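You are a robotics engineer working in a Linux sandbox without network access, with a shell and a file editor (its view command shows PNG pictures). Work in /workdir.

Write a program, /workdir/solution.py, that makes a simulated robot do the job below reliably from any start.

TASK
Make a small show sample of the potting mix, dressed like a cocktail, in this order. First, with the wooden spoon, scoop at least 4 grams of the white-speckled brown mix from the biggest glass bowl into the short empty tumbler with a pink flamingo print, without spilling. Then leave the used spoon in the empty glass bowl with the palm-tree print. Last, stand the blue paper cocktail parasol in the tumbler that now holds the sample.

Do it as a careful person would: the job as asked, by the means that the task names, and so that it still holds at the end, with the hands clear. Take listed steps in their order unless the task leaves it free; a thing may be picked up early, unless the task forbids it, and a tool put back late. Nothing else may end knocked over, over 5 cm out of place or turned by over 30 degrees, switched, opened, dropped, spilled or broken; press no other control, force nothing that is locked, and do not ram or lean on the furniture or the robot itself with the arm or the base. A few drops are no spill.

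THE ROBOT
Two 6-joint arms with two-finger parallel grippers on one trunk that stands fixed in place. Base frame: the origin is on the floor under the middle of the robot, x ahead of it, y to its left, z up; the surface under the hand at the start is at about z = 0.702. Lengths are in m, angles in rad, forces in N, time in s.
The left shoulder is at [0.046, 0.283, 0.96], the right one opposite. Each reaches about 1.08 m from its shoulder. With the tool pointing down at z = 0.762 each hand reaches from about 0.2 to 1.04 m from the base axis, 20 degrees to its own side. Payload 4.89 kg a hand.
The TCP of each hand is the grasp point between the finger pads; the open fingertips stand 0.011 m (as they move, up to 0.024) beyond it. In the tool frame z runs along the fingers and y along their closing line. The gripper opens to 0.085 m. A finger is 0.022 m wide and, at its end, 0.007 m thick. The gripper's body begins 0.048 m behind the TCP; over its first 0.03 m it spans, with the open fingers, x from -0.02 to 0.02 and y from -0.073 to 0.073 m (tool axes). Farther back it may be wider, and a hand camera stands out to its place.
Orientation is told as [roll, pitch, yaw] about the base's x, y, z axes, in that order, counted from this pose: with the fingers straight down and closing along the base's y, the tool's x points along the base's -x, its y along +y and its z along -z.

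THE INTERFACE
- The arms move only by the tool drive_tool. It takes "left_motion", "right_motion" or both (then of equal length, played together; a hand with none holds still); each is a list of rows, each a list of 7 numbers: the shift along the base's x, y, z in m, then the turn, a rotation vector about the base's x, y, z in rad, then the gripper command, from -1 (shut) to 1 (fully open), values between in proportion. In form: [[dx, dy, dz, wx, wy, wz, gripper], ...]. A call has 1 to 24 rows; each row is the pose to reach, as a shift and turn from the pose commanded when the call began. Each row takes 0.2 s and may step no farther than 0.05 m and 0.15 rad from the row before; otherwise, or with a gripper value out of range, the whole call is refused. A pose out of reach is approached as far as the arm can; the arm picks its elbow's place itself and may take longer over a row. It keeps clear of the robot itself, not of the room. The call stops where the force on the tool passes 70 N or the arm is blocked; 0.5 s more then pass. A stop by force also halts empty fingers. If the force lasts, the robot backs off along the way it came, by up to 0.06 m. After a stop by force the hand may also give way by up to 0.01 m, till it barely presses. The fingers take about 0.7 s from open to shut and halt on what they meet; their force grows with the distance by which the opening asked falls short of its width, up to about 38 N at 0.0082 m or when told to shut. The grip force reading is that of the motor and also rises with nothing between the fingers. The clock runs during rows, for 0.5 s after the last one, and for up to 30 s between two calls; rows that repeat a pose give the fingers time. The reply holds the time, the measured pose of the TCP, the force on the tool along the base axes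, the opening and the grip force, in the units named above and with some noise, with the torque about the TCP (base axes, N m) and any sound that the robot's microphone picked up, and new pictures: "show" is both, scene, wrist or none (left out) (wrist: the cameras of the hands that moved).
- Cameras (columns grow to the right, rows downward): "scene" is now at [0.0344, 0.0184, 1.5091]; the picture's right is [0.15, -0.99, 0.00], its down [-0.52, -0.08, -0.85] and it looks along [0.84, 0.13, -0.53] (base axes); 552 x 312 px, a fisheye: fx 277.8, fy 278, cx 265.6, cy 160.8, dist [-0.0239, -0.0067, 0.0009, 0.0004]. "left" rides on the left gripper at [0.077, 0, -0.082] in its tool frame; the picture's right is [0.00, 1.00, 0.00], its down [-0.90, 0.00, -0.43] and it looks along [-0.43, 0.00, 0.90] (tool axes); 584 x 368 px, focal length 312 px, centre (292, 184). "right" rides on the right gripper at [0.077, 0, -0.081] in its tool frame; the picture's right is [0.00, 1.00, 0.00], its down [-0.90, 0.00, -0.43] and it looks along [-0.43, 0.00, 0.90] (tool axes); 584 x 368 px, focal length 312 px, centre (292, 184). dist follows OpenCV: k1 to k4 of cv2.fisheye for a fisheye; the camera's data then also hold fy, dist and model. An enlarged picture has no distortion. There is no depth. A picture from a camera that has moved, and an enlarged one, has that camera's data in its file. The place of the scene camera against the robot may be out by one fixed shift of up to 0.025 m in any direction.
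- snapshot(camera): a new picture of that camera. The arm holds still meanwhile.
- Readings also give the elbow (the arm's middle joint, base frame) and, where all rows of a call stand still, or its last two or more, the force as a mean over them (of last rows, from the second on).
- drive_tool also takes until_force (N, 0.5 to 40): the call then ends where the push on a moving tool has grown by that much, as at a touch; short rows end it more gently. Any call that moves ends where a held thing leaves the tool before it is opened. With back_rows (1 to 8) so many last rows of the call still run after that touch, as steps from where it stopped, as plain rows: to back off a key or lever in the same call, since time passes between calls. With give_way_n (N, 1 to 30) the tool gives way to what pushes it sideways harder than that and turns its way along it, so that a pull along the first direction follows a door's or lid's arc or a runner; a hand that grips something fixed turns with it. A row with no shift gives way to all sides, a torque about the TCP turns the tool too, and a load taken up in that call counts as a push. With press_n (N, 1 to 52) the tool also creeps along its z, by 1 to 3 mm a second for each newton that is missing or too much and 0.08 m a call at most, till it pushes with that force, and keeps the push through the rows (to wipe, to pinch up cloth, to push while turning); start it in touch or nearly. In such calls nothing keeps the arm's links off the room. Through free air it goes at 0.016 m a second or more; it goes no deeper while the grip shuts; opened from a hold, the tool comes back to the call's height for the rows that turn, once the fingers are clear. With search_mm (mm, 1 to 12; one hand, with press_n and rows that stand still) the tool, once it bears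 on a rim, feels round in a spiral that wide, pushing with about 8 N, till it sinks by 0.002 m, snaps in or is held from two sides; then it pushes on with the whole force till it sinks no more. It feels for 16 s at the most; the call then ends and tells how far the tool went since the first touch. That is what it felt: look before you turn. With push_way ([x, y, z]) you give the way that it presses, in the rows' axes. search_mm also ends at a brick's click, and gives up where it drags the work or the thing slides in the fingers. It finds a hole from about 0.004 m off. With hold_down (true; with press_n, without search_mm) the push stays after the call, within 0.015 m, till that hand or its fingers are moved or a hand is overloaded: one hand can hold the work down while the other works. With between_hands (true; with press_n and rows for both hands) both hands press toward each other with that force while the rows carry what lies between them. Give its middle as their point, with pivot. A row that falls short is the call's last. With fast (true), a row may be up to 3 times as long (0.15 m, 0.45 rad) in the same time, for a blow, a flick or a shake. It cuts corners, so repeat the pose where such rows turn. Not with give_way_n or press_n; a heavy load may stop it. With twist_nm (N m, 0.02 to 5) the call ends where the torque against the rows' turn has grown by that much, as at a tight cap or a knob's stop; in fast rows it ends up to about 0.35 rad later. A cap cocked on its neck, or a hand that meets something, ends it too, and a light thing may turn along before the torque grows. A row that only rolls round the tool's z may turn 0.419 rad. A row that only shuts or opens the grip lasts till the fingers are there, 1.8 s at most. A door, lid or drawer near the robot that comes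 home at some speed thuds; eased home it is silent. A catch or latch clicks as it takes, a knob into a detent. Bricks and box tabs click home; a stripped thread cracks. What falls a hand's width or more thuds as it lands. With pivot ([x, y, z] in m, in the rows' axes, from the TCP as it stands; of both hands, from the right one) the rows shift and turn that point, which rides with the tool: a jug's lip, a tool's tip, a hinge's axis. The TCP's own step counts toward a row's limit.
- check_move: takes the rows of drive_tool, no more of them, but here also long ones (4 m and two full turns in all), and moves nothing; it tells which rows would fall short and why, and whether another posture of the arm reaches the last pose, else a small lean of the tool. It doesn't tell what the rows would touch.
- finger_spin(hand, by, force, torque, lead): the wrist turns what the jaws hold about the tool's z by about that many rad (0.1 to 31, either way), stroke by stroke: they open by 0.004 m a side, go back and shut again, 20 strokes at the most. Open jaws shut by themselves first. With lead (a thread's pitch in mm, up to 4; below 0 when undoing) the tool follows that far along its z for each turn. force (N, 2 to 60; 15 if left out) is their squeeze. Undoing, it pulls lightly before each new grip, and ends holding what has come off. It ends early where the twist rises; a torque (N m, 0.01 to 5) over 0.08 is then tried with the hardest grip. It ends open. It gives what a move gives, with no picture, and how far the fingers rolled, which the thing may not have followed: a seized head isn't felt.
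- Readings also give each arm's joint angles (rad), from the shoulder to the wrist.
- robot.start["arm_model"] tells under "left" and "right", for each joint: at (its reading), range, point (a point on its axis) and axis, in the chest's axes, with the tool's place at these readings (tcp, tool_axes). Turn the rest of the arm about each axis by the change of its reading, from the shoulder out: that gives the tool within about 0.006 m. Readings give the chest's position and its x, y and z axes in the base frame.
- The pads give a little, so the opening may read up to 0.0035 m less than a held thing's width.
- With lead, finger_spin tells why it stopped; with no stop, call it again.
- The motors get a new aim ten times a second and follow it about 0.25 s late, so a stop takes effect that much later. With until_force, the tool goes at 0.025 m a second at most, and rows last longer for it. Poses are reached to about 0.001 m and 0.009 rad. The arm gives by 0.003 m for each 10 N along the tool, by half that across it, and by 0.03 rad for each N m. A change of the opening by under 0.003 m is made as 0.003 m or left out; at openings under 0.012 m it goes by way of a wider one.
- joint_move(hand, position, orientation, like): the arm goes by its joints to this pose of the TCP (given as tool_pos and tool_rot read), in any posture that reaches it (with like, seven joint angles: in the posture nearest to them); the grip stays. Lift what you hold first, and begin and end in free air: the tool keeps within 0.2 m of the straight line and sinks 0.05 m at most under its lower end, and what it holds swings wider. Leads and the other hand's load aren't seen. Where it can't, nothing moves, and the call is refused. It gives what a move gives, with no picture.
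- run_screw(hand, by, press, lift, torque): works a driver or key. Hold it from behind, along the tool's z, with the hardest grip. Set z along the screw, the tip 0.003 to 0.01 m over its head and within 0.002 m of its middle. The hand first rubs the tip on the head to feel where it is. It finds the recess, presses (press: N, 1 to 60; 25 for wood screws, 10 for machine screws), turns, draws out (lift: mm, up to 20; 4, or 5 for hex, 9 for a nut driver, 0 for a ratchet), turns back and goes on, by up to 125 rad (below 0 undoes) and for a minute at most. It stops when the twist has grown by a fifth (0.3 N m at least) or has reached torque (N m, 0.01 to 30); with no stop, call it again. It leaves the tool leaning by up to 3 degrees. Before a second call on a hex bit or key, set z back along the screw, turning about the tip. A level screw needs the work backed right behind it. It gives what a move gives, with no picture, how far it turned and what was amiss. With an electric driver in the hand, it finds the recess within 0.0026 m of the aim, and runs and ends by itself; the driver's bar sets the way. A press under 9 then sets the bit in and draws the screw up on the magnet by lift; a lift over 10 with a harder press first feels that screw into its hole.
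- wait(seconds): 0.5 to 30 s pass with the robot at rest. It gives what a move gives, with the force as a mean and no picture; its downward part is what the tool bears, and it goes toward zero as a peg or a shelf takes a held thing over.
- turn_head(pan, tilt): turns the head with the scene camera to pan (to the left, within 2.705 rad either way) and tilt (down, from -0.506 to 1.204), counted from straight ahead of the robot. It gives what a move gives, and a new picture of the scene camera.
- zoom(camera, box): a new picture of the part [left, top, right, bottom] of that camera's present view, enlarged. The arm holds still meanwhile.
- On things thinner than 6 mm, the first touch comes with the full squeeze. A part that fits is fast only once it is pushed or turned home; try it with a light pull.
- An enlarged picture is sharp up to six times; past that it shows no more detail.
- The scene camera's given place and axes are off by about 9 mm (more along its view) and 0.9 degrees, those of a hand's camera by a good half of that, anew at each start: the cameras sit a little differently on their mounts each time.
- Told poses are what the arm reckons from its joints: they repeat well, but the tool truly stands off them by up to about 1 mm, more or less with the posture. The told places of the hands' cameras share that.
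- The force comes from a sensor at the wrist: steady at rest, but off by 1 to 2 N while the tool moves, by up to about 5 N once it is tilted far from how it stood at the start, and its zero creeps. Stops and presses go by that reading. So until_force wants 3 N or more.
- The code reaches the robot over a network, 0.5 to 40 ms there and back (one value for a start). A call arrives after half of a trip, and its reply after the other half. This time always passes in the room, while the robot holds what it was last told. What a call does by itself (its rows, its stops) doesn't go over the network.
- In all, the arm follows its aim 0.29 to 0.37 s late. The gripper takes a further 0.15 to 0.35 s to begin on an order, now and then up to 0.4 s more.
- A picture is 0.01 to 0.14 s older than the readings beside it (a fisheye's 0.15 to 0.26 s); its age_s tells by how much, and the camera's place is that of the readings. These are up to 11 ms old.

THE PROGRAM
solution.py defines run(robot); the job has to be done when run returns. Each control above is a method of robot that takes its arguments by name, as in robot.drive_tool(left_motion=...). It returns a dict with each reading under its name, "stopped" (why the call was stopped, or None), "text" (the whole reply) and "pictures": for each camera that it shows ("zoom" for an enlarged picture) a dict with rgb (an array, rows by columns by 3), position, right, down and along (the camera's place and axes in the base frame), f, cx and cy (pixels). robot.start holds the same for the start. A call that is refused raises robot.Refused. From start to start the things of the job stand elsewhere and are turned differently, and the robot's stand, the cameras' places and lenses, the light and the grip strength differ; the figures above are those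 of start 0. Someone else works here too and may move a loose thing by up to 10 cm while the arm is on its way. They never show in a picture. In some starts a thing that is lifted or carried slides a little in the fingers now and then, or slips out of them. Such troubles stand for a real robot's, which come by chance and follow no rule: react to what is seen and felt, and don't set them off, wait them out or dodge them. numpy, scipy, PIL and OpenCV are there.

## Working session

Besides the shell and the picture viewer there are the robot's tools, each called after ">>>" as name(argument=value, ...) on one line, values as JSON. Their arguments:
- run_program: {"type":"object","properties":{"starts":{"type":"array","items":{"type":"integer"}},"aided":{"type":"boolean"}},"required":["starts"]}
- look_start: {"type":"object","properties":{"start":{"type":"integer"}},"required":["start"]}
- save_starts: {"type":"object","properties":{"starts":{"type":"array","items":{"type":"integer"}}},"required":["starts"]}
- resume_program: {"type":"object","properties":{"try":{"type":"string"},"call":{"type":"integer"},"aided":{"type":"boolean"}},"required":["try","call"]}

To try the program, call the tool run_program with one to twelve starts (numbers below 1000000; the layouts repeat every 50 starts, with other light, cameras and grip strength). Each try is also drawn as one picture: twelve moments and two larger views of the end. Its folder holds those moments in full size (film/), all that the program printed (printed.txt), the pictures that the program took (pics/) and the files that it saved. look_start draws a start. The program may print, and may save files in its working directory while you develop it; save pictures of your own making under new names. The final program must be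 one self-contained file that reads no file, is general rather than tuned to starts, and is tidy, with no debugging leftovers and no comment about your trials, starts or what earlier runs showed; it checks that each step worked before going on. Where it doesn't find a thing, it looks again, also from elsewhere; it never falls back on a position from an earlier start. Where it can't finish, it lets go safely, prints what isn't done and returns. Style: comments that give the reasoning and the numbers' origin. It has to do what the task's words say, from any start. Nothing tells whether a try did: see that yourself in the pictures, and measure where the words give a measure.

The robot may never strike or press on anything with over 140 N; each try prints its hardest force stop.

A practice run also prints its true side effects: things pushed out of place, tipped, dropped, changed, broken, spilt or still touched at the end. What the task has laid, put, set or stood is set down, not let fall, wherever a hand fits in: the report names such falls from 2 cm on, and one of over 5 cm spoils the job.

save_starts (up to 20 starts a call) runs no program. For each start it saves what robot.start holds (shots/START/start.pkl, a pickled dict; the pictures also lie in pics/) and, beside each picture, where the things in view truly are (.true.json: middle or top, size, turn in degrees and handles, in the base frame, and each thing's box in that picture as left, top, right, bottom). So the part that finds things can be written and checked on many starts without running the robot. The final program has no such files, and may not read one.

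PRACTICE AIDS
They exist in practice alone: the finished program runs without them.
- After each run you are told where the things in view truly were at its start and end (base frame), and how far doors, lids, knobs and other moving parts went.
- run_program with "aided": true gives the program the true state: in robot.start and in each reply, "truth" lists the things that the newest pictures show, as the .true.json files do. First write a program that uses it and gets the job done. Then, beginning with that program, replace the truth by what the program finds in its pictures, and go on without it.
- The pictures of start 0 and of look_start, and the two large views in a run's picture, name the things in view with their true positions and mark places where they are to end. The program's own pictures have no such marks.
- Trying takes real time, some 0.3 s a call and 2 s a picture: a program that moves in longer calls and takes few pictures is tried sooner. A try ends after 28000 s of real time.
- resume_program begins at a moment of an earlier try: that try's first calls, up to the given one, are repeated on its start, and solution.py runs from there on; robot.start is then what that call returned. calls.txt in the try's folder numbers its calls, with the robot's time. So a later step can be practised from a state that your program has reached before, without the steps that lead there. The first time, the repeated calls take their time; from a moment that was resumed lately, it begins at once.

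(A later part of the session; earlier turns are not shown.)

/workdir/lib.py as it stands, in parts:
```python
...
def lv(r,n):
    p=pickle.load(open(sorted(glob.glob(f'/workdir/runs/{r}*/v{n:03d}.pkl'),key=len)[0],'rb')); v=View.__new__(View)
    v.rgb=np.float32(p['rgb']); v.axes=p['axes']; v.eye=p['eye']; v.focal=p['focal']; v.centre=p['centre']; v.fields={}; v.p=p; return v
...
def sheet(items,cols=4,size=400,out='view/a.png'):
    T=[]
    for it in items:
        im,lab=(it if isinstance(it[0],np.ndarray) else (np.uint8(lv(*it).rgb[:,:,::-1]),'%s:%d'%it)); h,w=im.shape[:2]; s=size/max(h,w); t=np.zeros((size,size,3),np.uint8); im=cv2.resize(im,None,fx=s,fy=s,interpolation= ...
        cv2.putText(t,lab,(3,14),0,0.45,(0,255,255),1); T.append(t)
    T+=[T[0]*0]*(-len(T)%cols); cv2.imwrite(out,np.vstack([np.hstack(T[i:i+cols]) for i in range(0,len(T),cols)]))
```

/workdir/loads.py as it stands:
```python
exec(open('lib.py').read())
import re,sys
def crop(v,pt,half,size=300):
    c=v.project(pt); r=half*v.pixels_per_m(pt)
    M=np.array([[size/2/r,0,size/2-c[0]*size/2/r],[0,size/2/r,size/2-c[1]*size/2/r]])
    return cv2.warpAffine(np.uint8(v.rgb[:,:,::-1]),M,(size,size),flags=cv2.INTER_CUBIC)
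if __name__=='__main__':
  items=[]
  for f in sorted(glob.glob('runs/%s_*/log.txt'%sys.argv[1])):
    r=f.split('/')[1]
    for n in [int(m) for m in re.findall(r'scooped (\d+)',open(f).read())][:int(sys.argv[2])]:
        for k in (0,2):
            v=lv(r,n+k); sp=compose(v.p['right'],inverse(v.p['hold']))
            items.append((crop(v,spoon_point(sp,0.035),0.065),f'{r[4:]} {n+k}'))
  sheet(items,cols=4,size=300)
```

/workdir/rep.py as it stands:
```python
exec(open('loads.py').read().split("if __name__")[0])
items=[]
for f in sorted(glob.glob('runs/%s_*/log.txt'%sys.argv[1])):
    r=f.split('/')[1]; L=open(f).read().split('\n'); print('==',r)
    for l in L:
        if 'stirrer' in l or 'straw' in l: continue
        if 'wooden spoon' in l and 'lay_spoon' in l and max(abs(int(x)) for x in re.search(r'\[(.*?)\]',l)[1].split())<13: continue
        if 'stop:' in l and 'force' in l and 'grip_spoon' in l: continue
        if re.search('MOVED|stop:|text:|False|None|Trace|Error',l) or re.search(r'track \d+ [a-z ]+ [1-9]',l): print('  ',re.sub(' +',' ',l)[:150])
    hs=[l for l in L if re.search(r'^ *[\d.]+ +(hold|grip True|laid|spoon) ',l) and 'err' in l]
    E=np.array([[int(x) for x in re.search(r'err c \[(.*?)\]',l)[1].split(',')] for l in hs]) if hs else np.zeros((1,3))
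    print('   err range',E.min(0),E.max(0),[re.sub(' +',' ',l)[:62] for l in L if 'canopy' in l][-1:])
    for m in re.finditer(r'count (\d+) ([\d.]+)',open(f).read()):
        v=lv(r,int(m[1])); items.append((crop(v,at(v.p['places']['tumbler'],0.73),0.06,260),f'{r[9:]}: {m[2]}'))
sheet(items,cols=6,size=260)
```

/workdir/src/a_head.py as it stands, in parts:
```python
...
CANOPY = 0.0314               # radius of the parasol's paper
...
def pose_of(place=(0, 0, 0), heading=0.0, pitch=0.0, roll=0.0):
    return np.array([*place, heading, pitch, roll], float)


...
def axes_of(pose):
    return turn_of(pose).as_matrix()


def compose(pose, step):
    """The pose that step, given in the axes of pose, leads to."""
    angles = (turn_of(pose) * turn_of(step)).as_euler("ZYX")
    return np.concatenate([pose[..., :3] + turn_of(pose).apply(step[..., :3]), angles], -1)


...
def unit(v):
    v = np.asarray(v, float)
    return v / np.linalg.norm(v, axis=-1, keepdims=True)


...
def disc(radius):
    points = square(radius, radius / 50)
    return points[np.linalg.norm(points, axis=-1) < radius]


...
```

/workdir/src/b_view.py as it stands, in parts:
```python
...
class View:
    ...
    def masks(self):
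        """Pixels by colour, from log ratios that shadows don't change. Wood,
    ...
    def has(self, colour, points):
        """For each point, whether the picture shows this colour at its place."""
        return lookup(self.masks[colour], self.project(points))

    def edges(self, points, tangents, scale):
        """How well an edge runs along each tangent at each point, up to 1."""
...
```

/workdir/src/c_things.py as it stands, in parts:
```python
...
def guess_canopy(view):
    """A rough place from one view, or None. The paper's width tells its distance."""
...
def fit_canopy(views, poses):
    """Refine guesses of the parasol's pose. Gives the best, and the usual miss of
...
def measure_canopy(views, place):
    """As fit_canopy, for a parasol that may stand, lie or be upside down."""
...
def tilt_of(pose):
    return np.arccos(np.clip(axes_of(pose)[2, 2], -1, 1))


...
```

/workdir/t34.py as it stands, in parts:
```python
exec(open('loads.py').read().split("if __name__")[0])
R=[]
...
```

>>> run_program(starts=[200,208,25,151,21,205,224,250,251,252,253,254], aided=true)

```text
start 200: the program ran to its end; ended at 244 s after 313 calls; force stops 0; side effects: none; picture: runs/076_start200/film.png
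truly, at the start (base frame, m): wooden spoon middle [0.545, -0.165, 0.71], turned 88.0 degrees; big palm-print bowl middle [0.9, -0.106, 0.758], turned -90.0 degrees; flamingo tumbler middle [0.387, -0.022, 0.745], turned 75.0 degrees; medium palm-print bowl middle [0.675, -0.175, 0.742], turned -85.0 degrees; paper cocktail parasol middle [0.921, 0.119, 0.83], turned -85.0 degrees; potted climbing plant middle [0.79, -0.37, 0.815], turned -90.0 degrees; small nursery pot middle [0.595, -0.42, 0.744], turned -90.0 degrees; flour scoop middle [0.565, 0.13, 0.723], turned -86.0 degrees; small flamingo bowl middle [0.71, 0.195, 0.738], turned -35.0 degrees; plain glass tumbler middle [0.615, 0.325, 0.745], turned -20.0 degrees; small palm-print bowl middle [0.725, 0.025, 0.738], turned -70.0 degrees; flamingo tumbler middle [0.979, -0.26, 0.745], turned -90.0 degrees; kitchen scale middle [0.635, -0.625, 0.711], turned -90.0 degrees; palm-print tumbler middle [0.74, 0.335, 0.745], turned 0.0 degrees
truly, at the end (base frame, m): wooden spoon middle [0.6, -0.195, 0.789], turned 14.0 degrees; big palm-print bowl middle [0.9, -0.106, 0.758], turned -90.0 degrees; flamingo tumbler middle [0.387, -0.022, 0.745], turned 75.0 degrees; medium palm-print bowl middle [0.675, -0.175, 0.742], turned -85.0 degrees; paper cocktail parasol middle [0.367, -0.035, 0.76], turned -82.0 degrees; small nursery pot middle [0.595, -0.42, 0.744], turned -90.0 degrees
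truly, parts that move: left table drawer slides from 0 (shut) to 300 (open) mm: 0 at the start, 0 to 0 on the way, 0 at the end; pull-out reading board slides from 0 (shut) to 150 (open) mm: 150 at the start, 150 to 150 on the way, 150 at the end
count 15.5
Done.

start 208: the program ran to its end; ended at 356 s after 397 calls; force stops 0; side effects: none; picture: runs/076_start208/film.png
truly, at the start (base frame, m): wooden spoon middle [0.505, -0.204, 0.71], turned -83.0 degrees; big palm-print bowl middle [0.9, -0.106, 0.758], turned -90.0 degrees; flamingo tumbler middle [0.387, -0.084, 0.745], turned 21.0 degrees; medium palm-print bowl middle [0.675, -0.175, 0.742], turned -85.0 degrees; paper cocktail parasol middle [0.921, 0.119, 0.83], turned -85.0 degrees; potted climbing plant middle [0.79, -0.37, 0.815], turned -90.0 degrees; small nursery pot middle [0.595, -0.42, 0.744], turned -90.0 degrees; flour scoop middle [0.565, 0.13, 0.723], turned -86.0 degrees; small flamingo bowl middle [0.71, 0.195, 0.738], turned -35.0 degrees; plain glass tumbler middle [0.615, 0.325, 0.745], turned -20.0 degrees; small palm-print bowl middle [0.725, 0.025, 0.738], turned -70.0 degrees; kitchen scale middle [0.635, -0.625, 0.711], turned -90.0 degrees; flamingo tumbler middle [0.979, -0.26, 0.745], turned -90.0 degrees; palm-print tumbler middle [0.74, 0.335, 0.745], turned 0.0 degrees
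truly, at the end (base frame, m): wooden spoon middle [0.599, -0.194, 0.789], turned 14.0 degrees; big palm-print bowl middle [0.9, -0.106, 0.758], turned -90.0 degrees; flamingo tumbler middle [0.387, -0.084, 0.745], turned 21.0 degrees; medium palm-print bowl middle [0.675, -0.175, 0.742], turned -85.0 degrees; paper cocktail parasol middle [0.366, -0.096, 0.759], turned -87.0 degrees; small nursery pot middle [0.595, -0.42, 0.744], turned -90.0 degrees
truly, parts that move: left table drawer slides from 0 (shut) to 300 (open) mm: 0 at the start, 0 to 0 on the way, 0 at the end; pull-out reading board slides from 0 (shut) to 150 (open) mm: 150 at the start, 150 to 150 on the way, 150 at the end
count 10.6
count 18.2
Done.

start 25: the program ran to its end; ended at 245 s after 314 calls; force stops 0; side effects: none; picture: runs/076_start25/film.png
truly, at the start (base frame, m): wooden spoon middle [0.545, -0.115, 0.71], turned 88.0 degrees; big palm-print bowl middle [0.9, -0.056, 0.758], turned -90.0 degrees; flamingo tumbler middle [0.342, 0.027, 0.745], turned 54.0 degrees; medium palm-print bowl middle [0.675, -0.125, 0.742], turned -85.0 degrees; paper cocktail parasol middle [0.921, 0.169, 0.83], turned -85.0 degrees; small flamingo bowl middle [0.71, 0.245, 0.738], turned -35.0 degrees; potted climbing plant middle [0.79, -0.32, 0.815], turned -90.0 degrees; flour scoop middle [0.565, 0.18, 0.723], turned -86.0 degrees; small palm-print bowl middle [0.725, 0.075, 0.738], turned -70.0 degrees; flamingo stirrer middle [0.938, 0.179, 0.808], turned -89.0 degrees; plain glass tumbler middle [0.615, 0.375, 0.745], turned -20.0 degrees; small nursery pot middle [0.595, -0.37, 0.744], turned -90.0 degrees; spotted paper straw middle [0.942, 0.165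, 0.825], turned -88.0 degrees; palm-print tumbler middle [0.74, 0.385, 0.745], turned 0.0 degrees; potted tradescantia middle [0.909, 0.308, 0.863], turned -90.0 degrees; tall flamingo glass middle [0.929, 0.17, 0.782], turned -90.0 degrees
truly, at the end (base frame, m): wooden spoon middle [0.603, -0.153, 0.789], turned 19.0 degrees; big palm-print bowl middle [0.9, -0.056, 0.758], turned -90.0 degrees; flamingo tumbler middle [0.342, 0.027, 0.745], turned 54.0 degrees; medium palm-print bowl middle [0.675, -0.125, 0.742], turned -85.0 degrees; paper cocktail parasol middle [0.322, 0.014, 0.759], turned -85.0 degrees; small nursery pot middle [0.595, -0.37, 0.744], turned -90.0 degrees; plain glass tumbler middle [0.615, 0.375, 0.745], turned -20.0 degrees
truly, parts that move: kitchen scale tare button slides from 0 (shut) to 2 (open) mm: -0 at the start, -0 to -0 on the way, -0 at the end; left table drawer slides from 0 (shut) to 300 (open) mm: 0 at the start, 0 to 0 on the way, 0 at the end; right table drawer slides from 0 (shut) to 300 (open) mm: 0 at the start, 0 to 0 on the way, 0 at the end; pull-out reading board slides from 0 (shut) to 150 (open) mm: 150 at the start, 150 to 150 on the way, 150 at the end
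count 14.2
Done.

start 151: the program ran to its end; ended at 284 s after 369 calls; force stops 0; side effects: none; picture: runs/076_start151/film.png
truly, at the start (base frame, m): wooden spoon middle [0.545, -0.115, 0.71], turned 88.0 degrees; big palm-print bowl middle [0.9, -0.056, 0.758], turned -90.0 degrees; flamingo tumbler middle [0.391, 0.049, 0.745], turned -131.0 degrees; medium palm-print bowl middle [0.675, -0.125, 0.742], turned -85.0 degrees; paper cocktail parasol middle [0.921, 0.169, 0.83], turned -85.0 degrees; potted climbing plant middle [0.79, -0.32, 0.815], turned -90.0 degrees; small nursery pot middle [0.595, -0.37, 0.744], turned -90.0 degrees; flour scoop middle [0.565, 0.18, 0.723], turned -86.0 degrees; small flamingo bowl middle [0.71, 0.245, 0.738], turned -35.0 degrees; plain glass tumbler middle [0.615, 0.375, 0.745], turned -20.0 degrees; palm-print tumbler middle [0.74, 0.385, 0.745], turned 0.0 degrees; small palm-print bowl middle [0.725, 0.075, 0.738], turned -70.0 degrees; spotted paper straw middle [0.942, 0.165, 0.825], turned -88.0 degrees; kitchen scale middle [0.635, -0.575, 0.711], turned -90.0 degrees; potted tradescantia middle [0.909, 0.308, 0.863], turned -90.0 degrees; flamingo tumbler middle [0.979, -0.21, 0.745], turned -90.0 degrees
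truly, at the end (base frame, m): wooden spoon middle [0.602, -0.151, 0.789], turned 19.0 degrees; big palm-print bowl middle [0.9, -0.056, 0.758], turned -90.0 degrees; flamingo tumbler middle [0.391, 0.049, 0.745], turned -131.0 degrees; medium palm-print bowl middle [0.675, -0.125, 0.742], turned -85.0 degrees; paper cocktail parasol middle [0.371, 0.035, 0.76], turned -83.0 degrees; small nursery pot middle [0.595, -0.37, 0.744], turned -90.0 degrees; plain glass tumbler middle [0.615, 0.375, 0.745], turned -20.0 degrees
truly, parts that move: left table drawer slides from 0 (shut) to 300 (open) mm: 0 at the start, 0 to 0 on the way, 0 at the end; right table drawer slides from 0 (shut) to 300 (open) mm: 0 at the start, 0 to 0 on the way, 0 at the end; pull-out reading board slides from 0 (shut) to 150 (open) mm: 150 at the start, 150 to 150 on the way, 150 at the end
count 0.0
count 15.6
Done.

start 21: the program ran to its end; ended at 366 s after 452 calls; force stops 0; side effects: none; picture: runs/076_start21/film.png
truly, at the start (base frame, m): wooden spoon middle [0.495, -0.115, 0.71], turned 88.0 degrees; big palm-print bowl middle [0.85, -0.056, 0.758], turned -90.0 degrees; flamingo tumbler middle [0.321, -0.015, 0.745], turned -104.0 degrees; medium palm-print bowl middle [0.625, -0.125, 0.742], turned -85.0 degrees; paper cocktail parasol middle [0.871, 0.169, 0.83], turned -85.0 degrees; potted climbing plant middle [0.74, -0.32, 0.815], turned -90.0 degrees; small nursery pot middle [0.545, -0.37, 0.744], turned -90.0 degrees; small flamingo bowl middle [0.66, 0.245, 0.738], turned -35.0 degrees; flour scoop middle [0.515, 0.18, 0.723], turned -86.0 degrees; small palm-print bowl middle [0.675, 0.075, 0.738], turned -70.0 degrees; kitchen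 scale middle [0.585, -0.575, 0.711], turned -90.0 degrees; flamingo stirrer middle [0.888, 0.179, 0.808], turned -89.0 degrees; plain glass tumbler middle [0.565, 0.375, 0.745], turned -20.0 degrees; spotted paper straw middle [0.892, 0.165, 0.825], turned -88.0 degrees; flamingo tumbler middle [0.929, -0.21, 0.745], turned -90.0 degrees; palm-print tumbler middle [0.69, 0.385, 0.745], turned 0.0 degrees
truly, at the end (base frame, m): wooden spoon middle [0.552, -0.152, 0.789], turned 20.0 degrees; big palm-print bowl middle [0.85, -0.056, 0.758], turned -90.0 degrees; flamingo tumbler middle [0.321, -0.015, 0.745], turned -104.0 degrees; medium palm-print bowl middle [0.625, -0.125, 0.742], turned -85.0 degrees; paper cocktail parasol middle [0.299, -0.027, 0.76], turned 178.0 degrees; small nursery pot middle [0.545, -0.37, 0.744], turned -90.0 degrees; plain glass tumbler middle [0.565, 0.375, 0.745], turned -20.0 degrees; kitchen scale tare button middle [0.499, -0.63, 0.721], slid to -0.0 (shut 0.0, open 0.002)
truly, parts that move: kitchen scale tare button slides from 0 (shut) to 2 (open) mm: -0 at the start, -0 to -0 on the way, -0 at the end; left table drawer slides from 0 (shut) to 300 (open) mm: 0 at the start, 0 to 0 on the way, 0 at the end; pull-out reading board slides from 0 (shut) to 150 (open) mm: 150 at the start, 150 to 150 on the way, 150 at the end
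count 15.8
Done.

start 205: the program ran to its end; ended at 299 s after 400 calls; force stops 0; side effects: none; picture: runs/076_start205/film.png
truly, at the start (base frame, m): wooden spoon middle [0.545, -0.115, 0.71], turned 88.0 degrees; big palm-print bowl middle [0.9, -0.056, 0.758], turned -90.0 degrees; flamingo tumbler middle [0.413, -0.037, 0.745], turned -17.0 degrees; medium palm-print bowl middle [0.675, -0.125, 0.742], turned -85.0 degrees; paper cocktail parasol middle [0.921, 0.169, 0.83], turned -85.0 degrees; flour scoop middle [0.565, 0.18, 0.723], turned -86.0 degrees; small flamingo bowl middle [0.71, 0.245, 0.738], turned -35.0 degrees; plain glass tumbler middle [0.615, 0.375, 0.745], turned -20.0 degrees; small palm-print bowl middle [0.725, 0.075, 0.738], turned -70.0 degrees; small nursery pot middle [0.595, -0.37, 0.744], turned -90.0 degrees; potted climbing plant middle [0.79, -0.32, 0.815], turned -90.0 degrees; palm-print tumbler middle [0.74, 0.385, 0.745], turned 0.0 degrees; potted tradescantia middle [0.909, 0.308, 0.863], turned -90.0 degrees; tall flamingo glass middle [0.929, 0.17, 0.782], turned -90.0 degrees
truly, at the end (base frame, m): wooden spoon middle [0.604, -0.152, 0.788], turned 19.0 degrees; big palm-print bowl middle [0.9, -0.056, 0.758], turned -90.0 degrees; flamingo tumbler middle [0.413, -0.037, 0.745], turned -17.0 degrees; medium palm-print bowl middle [0.675, -0.125, 0.742], turned -85.0 degrees; paper cocktail parasol middle [0.391, -0.051, 0.76], turned -79.0 degrees; small nursery pot middle [0.595, -0.37, 0.744], turned -90.0 degrees; plain glass tumbler middle [0.615, 0.375, 0.745], turned -20.0 degrees
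truly, parts that move: kitchen scale tare button slides from 0 (shut) to 2 (open) mm: -0 at the start, -0 to -0 on the way, -0 at the end; left table drawer slides from 0 (shut) to 300 (open) mm: 0 at the start, 0 to 0 on the way, 0 at the end; right table drawer slides from 0 (shut) to 300 (open) mm: 0 at the start, 0 to 0 on the way, 0 at the end; pull-out reading board slides from 0 (shut) to 150 (open) mm: 150 at the start, 150 to 150 on the way, 150 at the end
count 0.2
count 16.4
Done.

start 224: the program ran to its end; ended at 247 s after 313 calls; force stops 0; side effects: none; picture: runs/076_start224/film.png
truly, at the start (base frame, m): wooden spoon middle [0.495, -0.165, 0.71], turned 88.0 degrees; big palm-print bowl middle [0.85, -0.106, 0.758], turned -90.0 degrees; flamingo tumbler middle [0.331, -0.001, 0.745], turned 174.0 degrees; medium palm-print bowl middle [0.625, -0.175, 0.742], turned -85.0 degrees; paper cocktail parasol middle [0.871, 0.119, 0.83], turned -85.0 degrees; potted climbing plant middle [0.74, -0.37, 0.815], turned -90.0 degrees; small nursery pot middle [0.545, -0.42, 0.744], turned -90.0 degrees; flour scoop middle [0.515, 0.13, 0.723], turned -86.0 degrees; small flamingo bowl middle [0.66, 0.195, 0.738], turned -35.0 degrees; plain glass tumbler middle [0.565, 0.325, 0.745], turned -20.0 degrees; small palm-print bowl middle [0.675, 0.025, 0.738], turned -70.0 degrees; palm-print tumbler middle [0.69, 0.335, 0.745], turned 0.0 degrees; spotted paper straw middle [0.892, 0.115, 0.825], turned -88.0 degrees
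truly, at the end (base frame, m): wooden spoon middle [0.551, -0.199, 0.789], turned 16.0 degrees; big palm-print bowl middle [0.85, -0.106, 0.758], turned -90.0 degrees; flamingo tumbler middle [0.331, -0.001, 0.745], turned 174.0 degrees; medium palm-print bowl middle [0.625, -0.175, 0.742], turned -85.0 degrees; paper cocktail parasol middle [0.311, -0.015, 0.76], turned -84.0 degrees; small nursery pot middle [0.545, -0.42, 0.744], turned -90.0 degrees; plain glass tumbler middle [0.565, 0.325, 0.745], turned -20.0 degrees
truly, parts that move: left table drawer slides from 0 (shut) to 300 (open) mm: 0 at the start, 0 to 0 on the way, 0 at the end; right table drawer slides from 0 (shut) to 300 (open) mm: 0 at the start, 0 to 0 on the way, 0 at the end; pull-out reading board slides from 0 (shut) to 150 (open) mm: 150 at the start, 150 to 150 on the way, 150 at the end
count 15.3
Done.

start 250: the program ran to its end; ended at 587 s after 1076 calls; force stops 0; side effects: none; picture: runs/076_start250/film.png
truly, at the start (base frame, m): wooden spoon middle [0.545, -0.165, 0.71], turned 88.0 degrees; big palm-print bowl middle [0.9, -0.106, 0.758], turned -90.0 degrees; flamingo tumbler middle [0.387, -0.022, 0.745], turned 75.0 degrees; medium palm-print bowl middle [0.675, -0.175, 0.742], turned -85.0 degrees; paper cocktail parasol middle [0.921, 0.119, 0.83], turned -85.0 degrees; plain glass tumbler middle [0.615, 0.325, 0.745], turned -20.0 degrees; small flamingo bowl middle [0.71, 0.195, 0.738], turned -35.0 degrees; small nursery pot middle [0.595, -0.42, 0.744], turned -90.0 degrees; palm-print tumbler middle [0.74, 0.335, 0.745], turned 0.0 degrees; flour scoop middle [0.565, 0.13, 0.723], turned -86.0 degrees; potted climbing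 plant middle [0.79, -0.37, 0.815], turned -90.0 degrees; flamingo stirrer middle [0.938, 0.129, 0.808], turned -89.0 degrees; potted tradescantia middle [0.909, 0.258, 0.863], turned -90.0 degrees; spotted paper straw middle [0.942, 0.115, 0.825], turned -88.0 degrees; small palm-print bowl middle [0.725, 0.025, 0.738], turned -70.0 degrees
truly, at the end (base frame, m): wooden spoon middle [0.601, -0.195, 0.788], turned 15.0 degrees; big palm-print bowl middle [0.9, -0.106, 0.758], turned -90.0 degrees; flamingo tumbler middle [0.387, -0.022, 0.745], turned 75.0 degrees; medium palm-print bowl middle [0.675, -0.175, 0.742], turned -85.0 degrees; paper cocktail parasol middle [0.364, -0.034, 0.76], turned -18.0 degrees; small nursery pot middle [0.595, -0.42, 0.744], turned -90.0 degrees
truly, parts that move: left table drawer slides from 0 (shut) to 300 (open) mm: 0 at the start, 0 to 0 on the way, 0 at the end; right table drawer slides from 0 (shut) to 300 (open) mm: 0 at the start, 0 to 0 on the way, 0 at the end; pull-out reading board slides from 0 (shut) to 150 (open) mm: 150 at the start, 150 to 150 on the way, 150 at the end
count 0.0
count 10.9
count 17.2
Done.

start 251: the program ran to its end; ended at 286 s after 364 calls; force stops 0; side effects: none; picture: runs/076_start251/film.png
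truly, at the start (base frame, m): wooden spoon middle [0.545, -0.115, 0.71], turned 88.0 degrees; big palm-print bowl middle [0.9, -0.056, 0.758], turned -90.0 degrees; flamingo tumbler middle [0.391, 0.049, 0.745], turned -131.0 degrees; medium palm-print bowl middle [0.675, -0.125, 0.742], turned -85.0 degrees; paper cocktail parasol middle [0.921, 0.169, 0.83], turned -85.0 degrees; potted climbing plant middle [0.79, -0.32, 0.815], turned -90.0 degrees; flour scoop middle [0.565, 0.18, 0.723], turned -86.0 degrees; small flamingo bowl middle [0.71, 0.245, 0.738], turned -35.0 degrees; plain glass tumbler middle [0.615, 0.375, 0.745], turned -20.0 degrees; small nursery pot middle [0.595, -0.37, 0.744], turned -90.0 degrees; small palm-print bowl middle [0.725, 0.075, 0.738], turned -70.0 degrees; palm-print tumbler middle [0.74, 0.385, 0.745], turned 0.0 degrees; potted tradescantia middle [0.909, 0.308, 0.863], turned -90.0 degrees; kitchen scale middle [0.635, -0.575, 0.711], turned -90.0 degrees; tall flamingo glass middle [0.929, 0.17, 0.782], turned -90.0 degrees
truly, at the end (base frame, m): wooden spoon middle [0.602, -0.152, 0.789], turned 19.0 degrees; big palm-print bowl middle [0.9, -0.056, 0.758], turned -90.0 degrees; flamingo tumbler middle [0.391, 0.049, 0.745], turned -131.0 degrees; medium palm-print bowl middle [0.675, -0.125, 0.742], turned -85.0 degrees; paper cocktail parasol middle [0.371, 0.04, 0.758], turned -166.0 degrees; small nursery pot middle [0.595, -0.37, 0.744], turned -90.0 degrees; plain glass tumbler middle [0.615, 0.375, 0.745], turned -20.0 degrees
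truly, parts that move: kitchen scale tare button slides from 0 (shut) to 2 (open) mm: -0 at the start, -0 to -0 on the way, -0 at the end; left table drawer slides from 0 (shut) to 300 (open) mm: 0 at the start, 0 to 0 on the way, 0 at the end; right table drawer slides from 0 (shut) to 300 (open) mm: 0 at the start, 0 to 0 on the way, 0 at the end; pull-out reading board slides from 0 (shut) to 150 (open) mm: 150 at the start, 150 to 150 on the way, 150 at the end
count 14.1
Done.

start 252: the program ran to its end; ended at 248 s after 318 calls; force stops 0; side effects: none; picture: runs/076_start252/film.png
truly, at the start (base frame, m): wooden spoon middle [0.595, -0.165, 0.71], turned 88.0 degrees; big palm-print bowl middle [0.95, -0.105, 0.758], turned -90.0 degrees; flamingo tumbler middle [0.448, 0.01, 0.745], turned -57.0 degrees; medium palm-print bowl middle [0.725, -0.175, 0.742], turned -85.0 degrees; paper cocktail parasol middle [0.971, 0.12, 0.83], turned -85.0 degrees; small nursery pot middle [0.645, -0.42, 0.744], turned -90.0 degrees; flour scoop middle [0.615, 0.13, 0.723], turned -86.0 degrees; plain glass tumbler middle [0.665, 0.325, 0.745], turned -20.0 degrees; potted climbing plant middle [0.84, -0.37, 0.815], turned -90.0 degrees; small flamingo bowl middle [0.76, 0.195, 0.738], turned -35.0 degrees; palm-print tumbler middle [0.79, 0.335, 0.745], turned 0.0 degrees; small palm-print bowl middle [0.775, 0.025, 0.738], turned -70.0 degrees
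truly, at the end (base frame, m): wooden spoon middle [0.65, -0.195, 0.789], turned 14.0 degrees; big palm-print bowl middle [0.95, -0.105, 0.758], turned -90.0 degrees; flamingo tumbler middle [0.448, 0.01, 0.745], turned -57.0 degrees; medium palm-print bowl middle [0.725, -0.175, 0.742], turned -85.0 degrees; paper cocktail parasol middle [0.427, -0.003, 0.76], turned -84.0 degrees
truly, parts that move: left table drawer slides from 0 (shut) to 300 (open) mm: 0 at the start, 0 to 0 on the way, 0 at the end; right table drawer slides from 0 (shut) to 300 (open) mm: 0 at the start, 0 to 0 on the way, 0 at the end
count 14.6
Done.

start 253: the program ran to its end; ended at 336 s after 458 calls; force stops 0; side effects: none; picture: runs/076_start253/film.png
truly, at the start (base frame, m): wooden spoon middle [0.421, -0.089, 0.71], turned 93.0 degrees; big palm-print bowl middle [0.85, -0.106, 0.758], turned -90.0 degrees; flamingo tumbler middle [0.283, -0.039, 0.745], turned -2.0 degrees; medium palm-print bowl middle [0.625, -0.175, 0.742], turned -85.0 degrees; paper cocktail parasol middle [0.871, 0.119, 0.83], turned -85.0 degrees; small flamingo bowl middle [0.66, 0.195, 0.738], turned -35.0 degrees; flamingo stirrer middle [0.888, 0.129, 0.808], turned -89.0 degrees; spotted paper straw middle [0.892, 0.115, 0.825], turned -88.0 degrees; small palm-print bowl middle [0.675, 0.025, 0.738], turned -70.0 degrees; palm-print tumbler middle [0.69, 0.335, 0.745], turned 0.0 degrees; plain glass tumbler middle [0.565, 0.325, 0.745], turned -20.0 degrees; flour scoop middle [0.515, 0.13, 0.723], turned -86.0 degrees; potted tradescantia middle [0.859, 0.259, 0.863], turned -90.0 degrees; tall flamingo glass middle [0.879, 0.12, 0.782], turned -90.0 degrees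; small nursery pot middle [0.545, -0.42, 0.744], turned -90.0 degrees; potted climbing plant middle [0.74, -0.37, 0.815], turned -90.0 degrees
truly, at the end (base frame, m): wooden spoon middle [0.55, -0.197, 0.789], turned 15.0 degrees; big palm-print bowl middle [0.85, -0.106, 0.758], turned -90.0 degrees; flamingo tumbler middle [0.283, -0.039, 0.745], turned -2.0 degrees; medium palm-print bowl middle [0.625, -0.175, 0.742], turned -85.0 degrees; paper cocktail parasol middle [0.26, -0.052, 0.76], turned -114.0 degrees; small nursery pot middle [0.545, -0.42, 0.744], turned -90.0 degrees; plain glass tumbler middle [0.565, 0.325, 0.745], turned -20.0 degrees
truly, parts that move: left table drawer slides from 0 (shut) to 300 (open) mm: 0 at the start, 0 to 0 on the way, 0 at the end; right table drawer slides from 0 (shut) to 300 (open) mm: 0 at the start, 0 to 0 on the way, 0 at the end
count 12.1
Done.

start 254: the program ran to its end; ended at 320 s after 457 calls; force stops 0; side effects: none; picture: runs/076_start254/film.png
truly, at the start (base frame, m): wooden spoon middle [0.595, -0.115, 0.71], turned 88.0 degrees; big palm-print bowl middle [0.95, -0.056, 0.758], turned -90.0 degrees; flamingo tumbler middle [0.426, 0.004, 0.745], turned -168.0 degrees; medium palm-print bowl middle [0.725, -0.125, 0.742], turned -85.0 degrees; paper cocktail parasol middle [0.971, 0.169, 0.83], turned -85.0 degrees; flour scoop middle [0.615, 0.18, 0.723], turned -86.0 degrees; potted climbing plant middle [0.84, -0.32, 0.815], turned -90.0 degrees; small nursery pot middle [0.645, -0.37, 0.744], turned -90.0 degrees; small flamingo bowl middle [0.76, 0.245, 0.738], turned -35.0 degrees; plain glass tumbler middle [0.665, 0.375, 0.745], turned -20.0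 degrees; small palm-print bowl middle [0.775, 0.075, 0.738], turned -70.0 degrees; kitchen scale middle [0.685, -0.575, 0.711], turned -90.0 degrees; left table drawer middle [0.505, 0.057, 0.597], slid to 0.0 (shut 0.0, open 0.3); palm-print tumbler middle [0.79, 0.385, 0.745], turned 0.0 degrees; kitchen scale tare button middle [0.599, -0.63, 0.721], slid to -0.0 (shut 0.0, open 0.002)
truly, at the end (base frame, m): wooden spoon middle [0.64, -0.201, 0.789], turned 14.0 degrees; big palm-print bowl middle [0.95, -0.056, 0.758], turned -90.0 degrees; flamingo tumbler middle [0.426, 0.004, 0.745], turned -168.0 degrees; medium palm-print bowl middle [0.715, -0.181, 0.742], turned -86.0 degrees; paper cocktail parasol middle [0.407, -0.008, 0.759], turned -82.0 degrees
truly, parts that move: left table drawer slides from 0 (shut) to 300 (open) mm: 0 at the start, 0 to 0 on the way, 0 at the end; kitchen scale tare button slides from 0 (shut) to 2 (open) mm: -0 at the start, -0 to -0 on the way, -0 at the end; right table drawer slides from 0 (shut) to 300 (open) mm: 0 at the start, 0 to 0 on the way, 0 at the end; pull-out reading board slides from 0 (shut) to 150 (open) mm: 150 at the start, 150 to 150 on the way, 150 at the end
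count 15.0
Done.
```

```bash
cd /workdir && python3 rep.py 076 | cut -c1-140
```

```text
== 076_start151
    55.0 stop: stopped in row 6 (right hand): the held fill_tumbler>take_spoon_to_work>carry_spoon
   194.0 stop: stopped in row 2 (right hand): the force fill_tumbler>lay_spoon
   241.6 track 58 big bowl None q 0.13 [-2 1]
   271.9 stop: stopped in row 2 (left hand): the force stand_parasol>set_parasol
   err range [-4 -1 -5] [2 1 3] ['278.9 canopy 72 2 [363 30 789] 168.6 13 miss 0.3 [ 1 4 63]']
== 076_start200
   193.3 stop: stopped in row 2 (right hand): the force leave_spoon>carry_spoon>lay_spoon
   err range [-3 -2 -6] [5 0 2] ['238.7 canopy 60 2 [359 -38 790] 169.2 13 miss 0.2 [-3 -1 63]']
== 076_start205
    54.5 stop: stopped in row 6 (right hand): the held fill_tumbler>take_spoon_to_work>carry_spoon
   194.2 stop: stopped in row 2 (right hand): the force fill_tumbler>lay_spoon
   235.1 stop: stopped in row 2 (right hand): the force leave_spoon>carry_spoon>lay_spoon
   242.1 track 58 tumbler None q 0.00 [2 0]
   262.2 parasol taken False 0.0199 
   286.5 stop: stopped in row 2 (left hand): the force stand_parasol>set_parasol
   err range [-7 -2 -8] [3 2 1] ['293.5 canopy 78 2 [387 -53 791] 170.0 11 miss 0.2 [-2 0 63]']
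== 076_start208
    45.6 track 10 empty bowl None q 0.23 [-1 1]
    46.9 track 11 empty bowl None q 0.18 [-1 1]
    48.2 track 12 empty bowl None q 0.13 [-1 1]
    49.5 track 13 empty bowl None q 0.28 [-1 1]
    50.8 track 14 empty bowl None q 0.23 [-1 1]
    54.3 track 15 empty bowl None q 0.25 [-1 1]
   err range [-4 -1 -5] [4 1 2] ['350.3 canopy 77 2 [357 -95 789] 13.7 17 miss 0.2 [-1 -2 1]']
== 076_start21
    72.5 stop: stopped in row 2 (right hand): the force fill_tumbler>take_spoon_to_work>carry_spoon>lay_spoon
   154.1 stop: stopped in row 2 (right hand): the force fill_tumbler>lay_spoon
   229.8 stop: stopped in row 11 (left hand): the held stand_parasol>set_parasol>close_in
   269.4 easiest 1 None
   269.4 parasol set -150.0 False
   284.4 stop: stopped in row 6 (left hand): the force stand_parasol>lay_parasol
   286.2 * MOVED paper cocktail parasol [ 10 -1 -10] tilt 70 stand_parasol>lay_parasol
   312.4 stop: stopped in row 6 (left hand): the held t stand_parasol>take_parasol
   350.5 stop: stopped in row 2 (left hand): the force stand_parasol>set_parasol
   err range [-3 -1 -8] [4 1 2] ['360.6 canopy 87 2 [293 -31 790] 168.5 12 miss 0.2 [ 2 1 63]']
== 076_start224
   233.6 stop: stopped in row 2 (left hand): the force stand_parasol>set_parasol
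   err range [-4 -1 -6] [5 3 3] ['241.0 canopy 60 2 [305 -18 790] 9.4 13 miss 0.3 [-3 0 2]']
== 076_start25
   228.5 track 58 tumbler None q 0.27 [0 1]
   err range [-2 -1 -5] [5 2 3] ['239.6 canopy 61 2 [313 12 789] 13.6 16 miss 0.2 [2 3 1]']
== 076_start250
    54.7 stop: stopped in row 6 (right hand): the held fill_tumbler>take_spoon_to_work>carry_spoon
    77.4 track 20 tumbler 5 q 0.39 [ 4 -3]
   196.0 stop: stopped in row 2 (right hand): the force fill_tumbler>lay_spoon
   291.2 stop: stopped in row 2 (right hand): the force fill_tumbler>lay_spoon
   339.5 track 75 big bowl None q 0.11 [ 0 -1]
   364.9 stop: stopped in row 1 (left hand): the force stand_parasol>take_parasol>close_in
   366.0 parasol taken False 0.0202 
   386.1 parasol taken False 0.0202 
   414.1 parasol taken False 0.0202 
   443.2 parasol taken False 0.0202 
   460.6 * MOVED potted tradescantia [5 5 3] tilt 3 stand_parasol>take_parasol>close_in
   461.7 * MOVED potted tradescantia [ 0 -1 -1] tilt 2 stand_parasol>take_parasol>close_in
   461.7 stop: stopped in row 1 (left hand): the force stand_parasol>take_parasol>close_in
   461.7 parasol taken False 0.0205 
   466.1 * MOVED potted tradescantia [-5 -3 -2] tilt 0 stand_parasol>find_parasol>measure_parasol
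   467.6 easiest 7 None
   467.6 parasol taken False 0.085 
   473.1 easiest 7 None
   473.1 parasol taken False 0.085 
   490.1 stop: stopped in row 16 (left hand): the held stand_parasol>take_parasol
   490.1 text: heard: thud stand_parasol>take_parasol
   501.5 stop: stopped in row 3 (left hand): the force stand_parasol>take_parasol>close_in
   501.5 parasol taken False 0.0194 
   504.0 * MOVED potted tradescantia [-1 2 0] tilt 0 stand_parasol>find_parasol>measure_parasol
   518.3 * MOVED tall flamingo glass [2 1 0] tilt 0 stand_parasol>take_parasol>close_in
   519.5 * MOVED tall flamingo glass [2 1 0] tilt 0 stand_parasol>take_parasol
   519.5 stop: stopped in row 2 (left hand): the force stand_parasol>take_parasol
   523.4 easiest 1 None
   523.4 parasol set -150.0 False
   534.3 stop: stopped in row 6 (left hand): the force stand_parasol>lay_parasol
   err range [-7 -1 -6] [2 2 3] ['581.2 canopy 138 2 [359 -37 791] 10.8 11 miss 0.3 [2 2 1]']
== 076_start251
    52.9 * MOVED wooden spoon [5 0 0] tilt 4 fill_tumbler>take_spoon_to_work>carry_spoon>grip_spoon
   216.6 stop: stopped in row 16 (left hand): the held stand_parasol>take_parasol
   216.6 text: heard: thud stand_parasol>take_parasol
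   263.0 stop: stopped in row 2 (left hand): the force stand_parasol>set_parasol
   264.8 * MOVED paper cocktail parasol [-2 5 -3] tilt 19 stand_parasol>set_parasol
   err range [-5 -1 -8] [4 4 1] ['280.9 canopy 71 2 [362 41 787] 163.6 19 miss 0.2 [ 0 -1 63]']
== 076_start252
   151.9 stop: stopped in row 2 (right hand): the force fill_tumbler>lay_spoon
   err range [-8 -2 -6] [3 1 2] ['242.5 canopy 60 2 [424 -7 790] 166.7 12 miss 0.3 [-1 -1 62]']
== 076_start253
    38.8 track 8 empty bowl None q 0.17 [0 0]
   159.2 stop: stopped in row 2 (right hand): the force fill_tumbler>lay_spoon
   239.2 stop: stopped in row 2 (left hand): the held t stand_parasol>set_parasol>close_in
   239.2 text: heard: thud stand_parasol>set_parasol>close_in
   270.3 parasol taken False 0.0199 
   284.9 stop: stopped in row 6 (left hand): the held t stand_parasol>take_parasol
   300.7 parasol taken False 0.0199 
   err range [-3 -2 -5] [6 1 2] ['330.2 canopy 89 2 [257 -55 790] 170.0 10 miss 0.2 [ 1 0 63]']
== 076_start254
    44.7 * MOVED medium palm-print bowl [ -4 -23 0] tilt 0 fill_tumbler>take_spoon_to_work>carry_spoon>grip_spoon>close_in
    44.7 * MOVED medium palm-print bowl [-1 -7 0] tilt 0 fill_tumbler>take_spoon_to_work>carry_spoon>grip_spoon>close_in>spoon_lies_still
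    44.7 * MOVED medium palm-print bowl [ -5 -23 0] tilt 0 fill_tumbler>take_spoon_to_work>carry_spoon>grip_spoon>close_in
    45.9 * MOVED medium palm-print bowl [ 0 -3 0] tilt 0 fill_tumbler>take_spoon_to_work>carry_spoon>grip_spoon>close_in
    45.9 track 12 empty bowl 57 q 0.40 [1 1]
    45.9 still 12 False
    47.0 grip False [-250 18] 0.0 [0 0] -0.0 0.0281
    69.3 track 19 empty bowl None q 0.06 [1 1]
    72.7 track 20 empty bowl None q 0.17 [1 1]
    85.8 stop: stopped in row 2 (right hand): the force fill_tumbler>take_spoon_to_work>carry_spoon
   117.4 * MOVED wooden spoon [4 0 0] tilt 2 fill_tumbler>take_spoon_to_work>carry_spoon>grip_spoon
   140.4 track 33 empty bowl None q 0.23 [1 1]
   229.2 track 50 empty bowl None q 0.22 [1 1]
   283.0 parasol taken False 0.0202 
   314.7 track 81 tumbler 4 q 0.46 [2 1]
   err range [-2 -2 -5] [4 2 0] ['314.7 canopy 80 2 [398 -14 788] 167.3 16 miss 0.3 [-4 1 63]']
```

View /workdir/view/a.png

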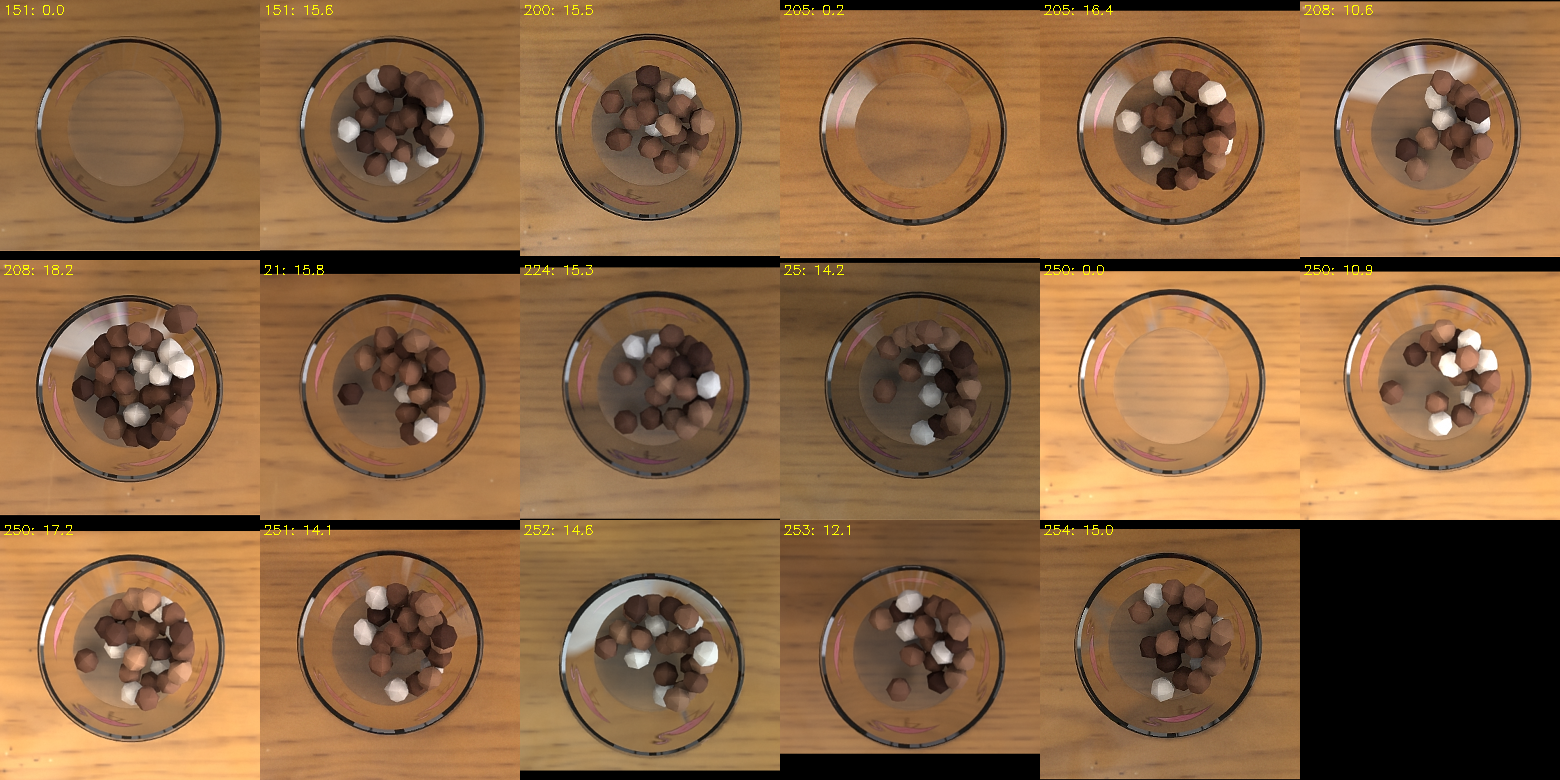

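```bash
cd /workdir && awk '$1>340' runs/076_start250/log.txt | tr -s ' ' | cut -c1-120 | grep -v 'stirrer\|straw' | head -90
```

```text
348.4 canopy 80 2 [906 117 857] 32.4 28 miss 0.3 [2 2 1]
348.4 canopy 80 2 [906 117 857] 147.6 28 miss 0.3 [ 2 -2 63]
348.4 easiest 7 -55 50.0 [-144.6 -21.2 19. ]
361.2 canopy 82 1 [905 119 861] 147.6 28 miss 0.6 [ 3 -4 66]
361.2 canopy 82 1 [905 119 861] 147.6 28 miss 0.6 [ 3 -4 66]
363.8 canopy 83 1 [903 116 858] 147.6 28 miss 0.5 [ 0 -1 65]
363.8 canopy 83 2 [906 118 859] 151.8 28 miss 0.2 [ 0 -1 65]
364.9 stop: stopped in row 1 (left hand): the force stand_parasol>take_parasol>close_in
366.0 parasol taken False 0.0202 
374.7 canopy 85 2 [906 118 857] 147.1 28 miss 0.3 [ 1 2 64]
374.7 canopy 85 2 [906 118 857] 32.9 28 miss 0.4 [ 1 -2 1]
374.7 easiest 7 -55 50.0 [-120.4 -35.5 41. ]
386.1 canopy 87 1 [907 101 849] 147.1 28 miss 0.5 [-16 -1 57]
386.1 parasol taken False 0.0202 
392.9 canopy 89 2 [906 117 858] 148.3 28 miss 0.3 [ 1 -1 64]
392.9 canopy 89 2 [906 117 858] 31.7 28 miss 0.3 [1 1 0]
392.9 easiest 7 -55 50.0 [-76.2 -65.8 54.8]
401.0 canopy 91 1 [902 119 860] 148.3 28 miss 0.5 [-1 -4 68]
401.0 canopy 91 1 [902 119 860] 148.3 28 miss 0.5 [-1 -4 67]
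403.5 canopy 92 1 [906 118 858] 148.3 28 miss 0.6 [ 2 -2 64]
403.5 canopy 92 2 [904 118 859] 151.5 28 miss 0.1 [-1 -1 65]
406.0 canopy 93 1 [905 118 859] 151.5 28 miss 0.1 [-1 0 65]
406.0 canopy 93 3 [904 118 859] 151.6 28 miss 0.1 [-2 -1 66]
414.1 parasol taken False 0.0202 
420.7 canopy 95 2 [906 118 858] 147.6 28 miss 0.3 [ 2 0 64]
420.7 canopy 95 2 [906 118 858] 32.4 28 miss 0.3 [2 0 1]
420.7 easiest 7 -55 50.0 [116.2 -49.7 -51.3]
429.9 canopy 97 1 [906 118 859] 147.6 28 miss 1.0 [ 3 0 65]
432.6 canopy 98 1 [906 118 858] 147.6 28 miss 1.1 [ 3 -1 64]
434.8 canopy 99 1 [907 119 858] 147.6 28 miss 1.2 [ 3 -2 63]
443.2 parasol taken False 0.0202 
453.5 canopy 101 2 [906 118 857] 32.8 28 miss 0.4 [-1 2 1]
453.5 canopy 101 2 [906 118 857] 147.1 28 miss 0.4 [-2 -2 63]
453.5 easiest 7 -38 -80.0 [ 24.7 51.7 -51.6]
460.6 * MOVED potted tradescantia [5 5 3] tilt 3 stand_parasol>take_parasol>close_in
461.7 * MOVED potted tradescantia [ 0 -1 -1] tilt 2 stand_parasol>take_parasol>close_in
461.7 stop: stopped in row 1 (left hand): the force stand_parasol>take_parasol>close_in
461.7 parasol taken False 0.0205 
466.1 * MOVED potted tradescantia [-5 -3 -2] tilt 0 stand_parasol>find_parasol>measure_parasol
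467.6 canopy 104 2 [906 117 858] 148.1 28 miss 0.3 [ 2 -2 64]
467.6 canopy 104 2 [906 117 858] 31.9 28 miss 0.3 [2 2 1]
467.6 easiest 7 None
467.6 parasol taken False 0.085 
473.1 canopy 107 2 [906 118 858] 32.0 28 miss 0.2 [2 1 0]
473.1 canopy 107 2 [906 118 858] 148.0 28 miss 0.2 [ 2 -1 64]
473.1 easiest 7 None
473.1 parasol taken False 0.085 
478.6 canopy 110 2 [906 118 857] 147.4 28 miss 0.4 [ 1 2 63]
478.6 canopy 110 2 [906 118 857] 32.6 28 miss 0.3 [ 1 -2 1]
478.6 easiest 1 35 0.0 [ -3.3 -32.2 5.8]
480.8 canopy 111 1 [906 118 858] 32.6 28 miss 0.3 [ 1 -2 1]
480.8 canopy 111 1 [906 118 858] 32.6 28 miss 0.3 [ 1 -2 1]
481.9 canopy 112 1 [907 117 857] 32.6 28 miss 0.5 [ 0 -2 2]
481.9 canopy 112 2 [904 117 860] 27.7 28 miss 0.1 [ 0 2 -2]
483.0 canopy 113 1 [905 117 859] 27.7 28 miss 0.1 [ 0 1 -1]
483.0 canopy 113 3 [904 117 859] 27.5 28 miss 0.2 [ 0 1 -2]
486.5 canopy 114 1 [905 117 859] 27.5 30 miss 0.2 [-1 3 0]
490.1 stop: stopped in row 16 (left hand): the held stand_parasol>take_parasol
490.1 text: heard: thud stand_parasol>take_parasol
494.3 canopy 116 2 [868 117 717] 30.5 148 miss 0.2 [ 0 -1 65]
494.3 canopy 116 2 [868 117 717] 149.4 148 miss 0.2 [ 0 1 -1]
494.3 easiest 7 -55 50.0 [ 10.6 -25.4 -23.5]
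501.5 stop: stopped in row 3 (left hand): the force stand_parasol>take_parasol>close_in
501.5 parasol taken False 0.0194 
504.0 * MOVED potted tradescantia [-1 2 0] tilt 0 stand_parasol>find_parasol>measure_parasol
505.5 canopy 119 2 [867 117 717] 149.4 148 miss 0.2 [ 0 2 -1]
505.5 canopy 119 2 [867 117 717] 30.5 148 miss 0.2 [ 0 -2 65]
505.5 easiest 7 -55 50.0 [ 40.7 -19.4 0. ]
513.4 canopy 121 1 [868 117 719] 149.4 148 miss 0.1 [1 1 1]
513.4 canopy 121 1 [868 117 719] 149.4 148 miss 0.1 [1 1 1]
516.0 canopy 122 1 [868 117 718] 149.4 148 miss 0.1 [1 1 1]
516.0 canopy 122 2 [868 117 719] 148.9 148 miss 0.1 [1 1 1]
518.3 * MOVED tall flamingo glass [2 1 0] tilt 0 stand_parasol>take_parasol>close_in
518.3 canopy 123 1 [868 117 718] 148.9 148 miss 0.1 [1 1 0]
518.3 canopy 123 3 [868 117 719] 149.0 148 miss 0.1 [1 1 1]
519.5 * MOVED tall flamingo glass [2 1 0] tilt 0 stand_parasol>take_parasol
519.5 stop: stopped in row 2 (left hand): the force stand_parasol>take_parasol
521.4 canopy 124 1 [868 117 718] 149.0 148 miss 0.1 [1 1 0]
523.4 parasol taken True 0.004 [9 9 9]
523.4 easiest 1 None
523.4 parasol set -150.0 False
523.4 easiest 1 -55 50.0 [45. 55. 0.]
534.3 stop: stopped in row 6 (left hand): the force stand_parasol>lay_parasol
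543.3 canopy 128 2 [413 172 730] 69.6 70 miss 0.1 [-1 0 0]
543.3 canopy 128 2 [413 172 730] 110.5 70 miss 0.1 [-1 0 64]
543.3 easiest 7 26 78.0 [ 47.4 8.6 -10.1]
551.8 canopy 130 1 [413 171 732] 69.6 70 miss 0.0 [ 1 0 -1]
551.8 canopy 130 1 [413 171 732] 69.6 70 miss 0.0 [ 1 0 -1]
554.4 canopy 131 1 [413 171 731] 69.6 70 miss 0.1 [ 0 -1 0]
554.4 canopy 131 2 [413 171 731] 69.5 70 miss 0.1 [0 0 0]
```

```bash
cd /workdir && cat > t35.py <<'EOF'
exec(open('loads.py').read().split("if __name__")[0])
r='076_start250'
a,b=lv(r,79),lv(r,80)
place=guess_canopy(a)
fit=measure_canopy([a,b],place); other=fit_canopy([a,b],[compose(fit[0],pose_of(roll=np.pi))])
for f in (fit,other):
    middle, axes = f[0][:3], axes_of(f[0])
    stick = middle - np.linspace(0.03, 0.075, 20)[:, None] * axes[:, 2]
    paper = middle + disc(0.8 * CANOPY) @ axes.T
    print(np.degrees(tilt_of(f[0])),[(round(float(v.edges(stick, axes[:, 2], 0.004).mean()),2), round(float(unit(v.eye - middle) @ axes[:, 2]),2), round(float(v.has("blue", paper).mean()),2)) for v in (a,b)])
sheet([(r,79),(r,80),(np.uint8(255*np.dstack([b.masks['blue']]*3)),'blue')],cols=3,size=450)
EOF
python3 t35.py
```

```text
147.5824466721121 [(0.11, -0.99, 0.65), (0.09, -0.97, 0.68)]
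32.41748944552883 [(0.13, 0.99, 0.65), (0.16, 0.97, 0.68)]
```

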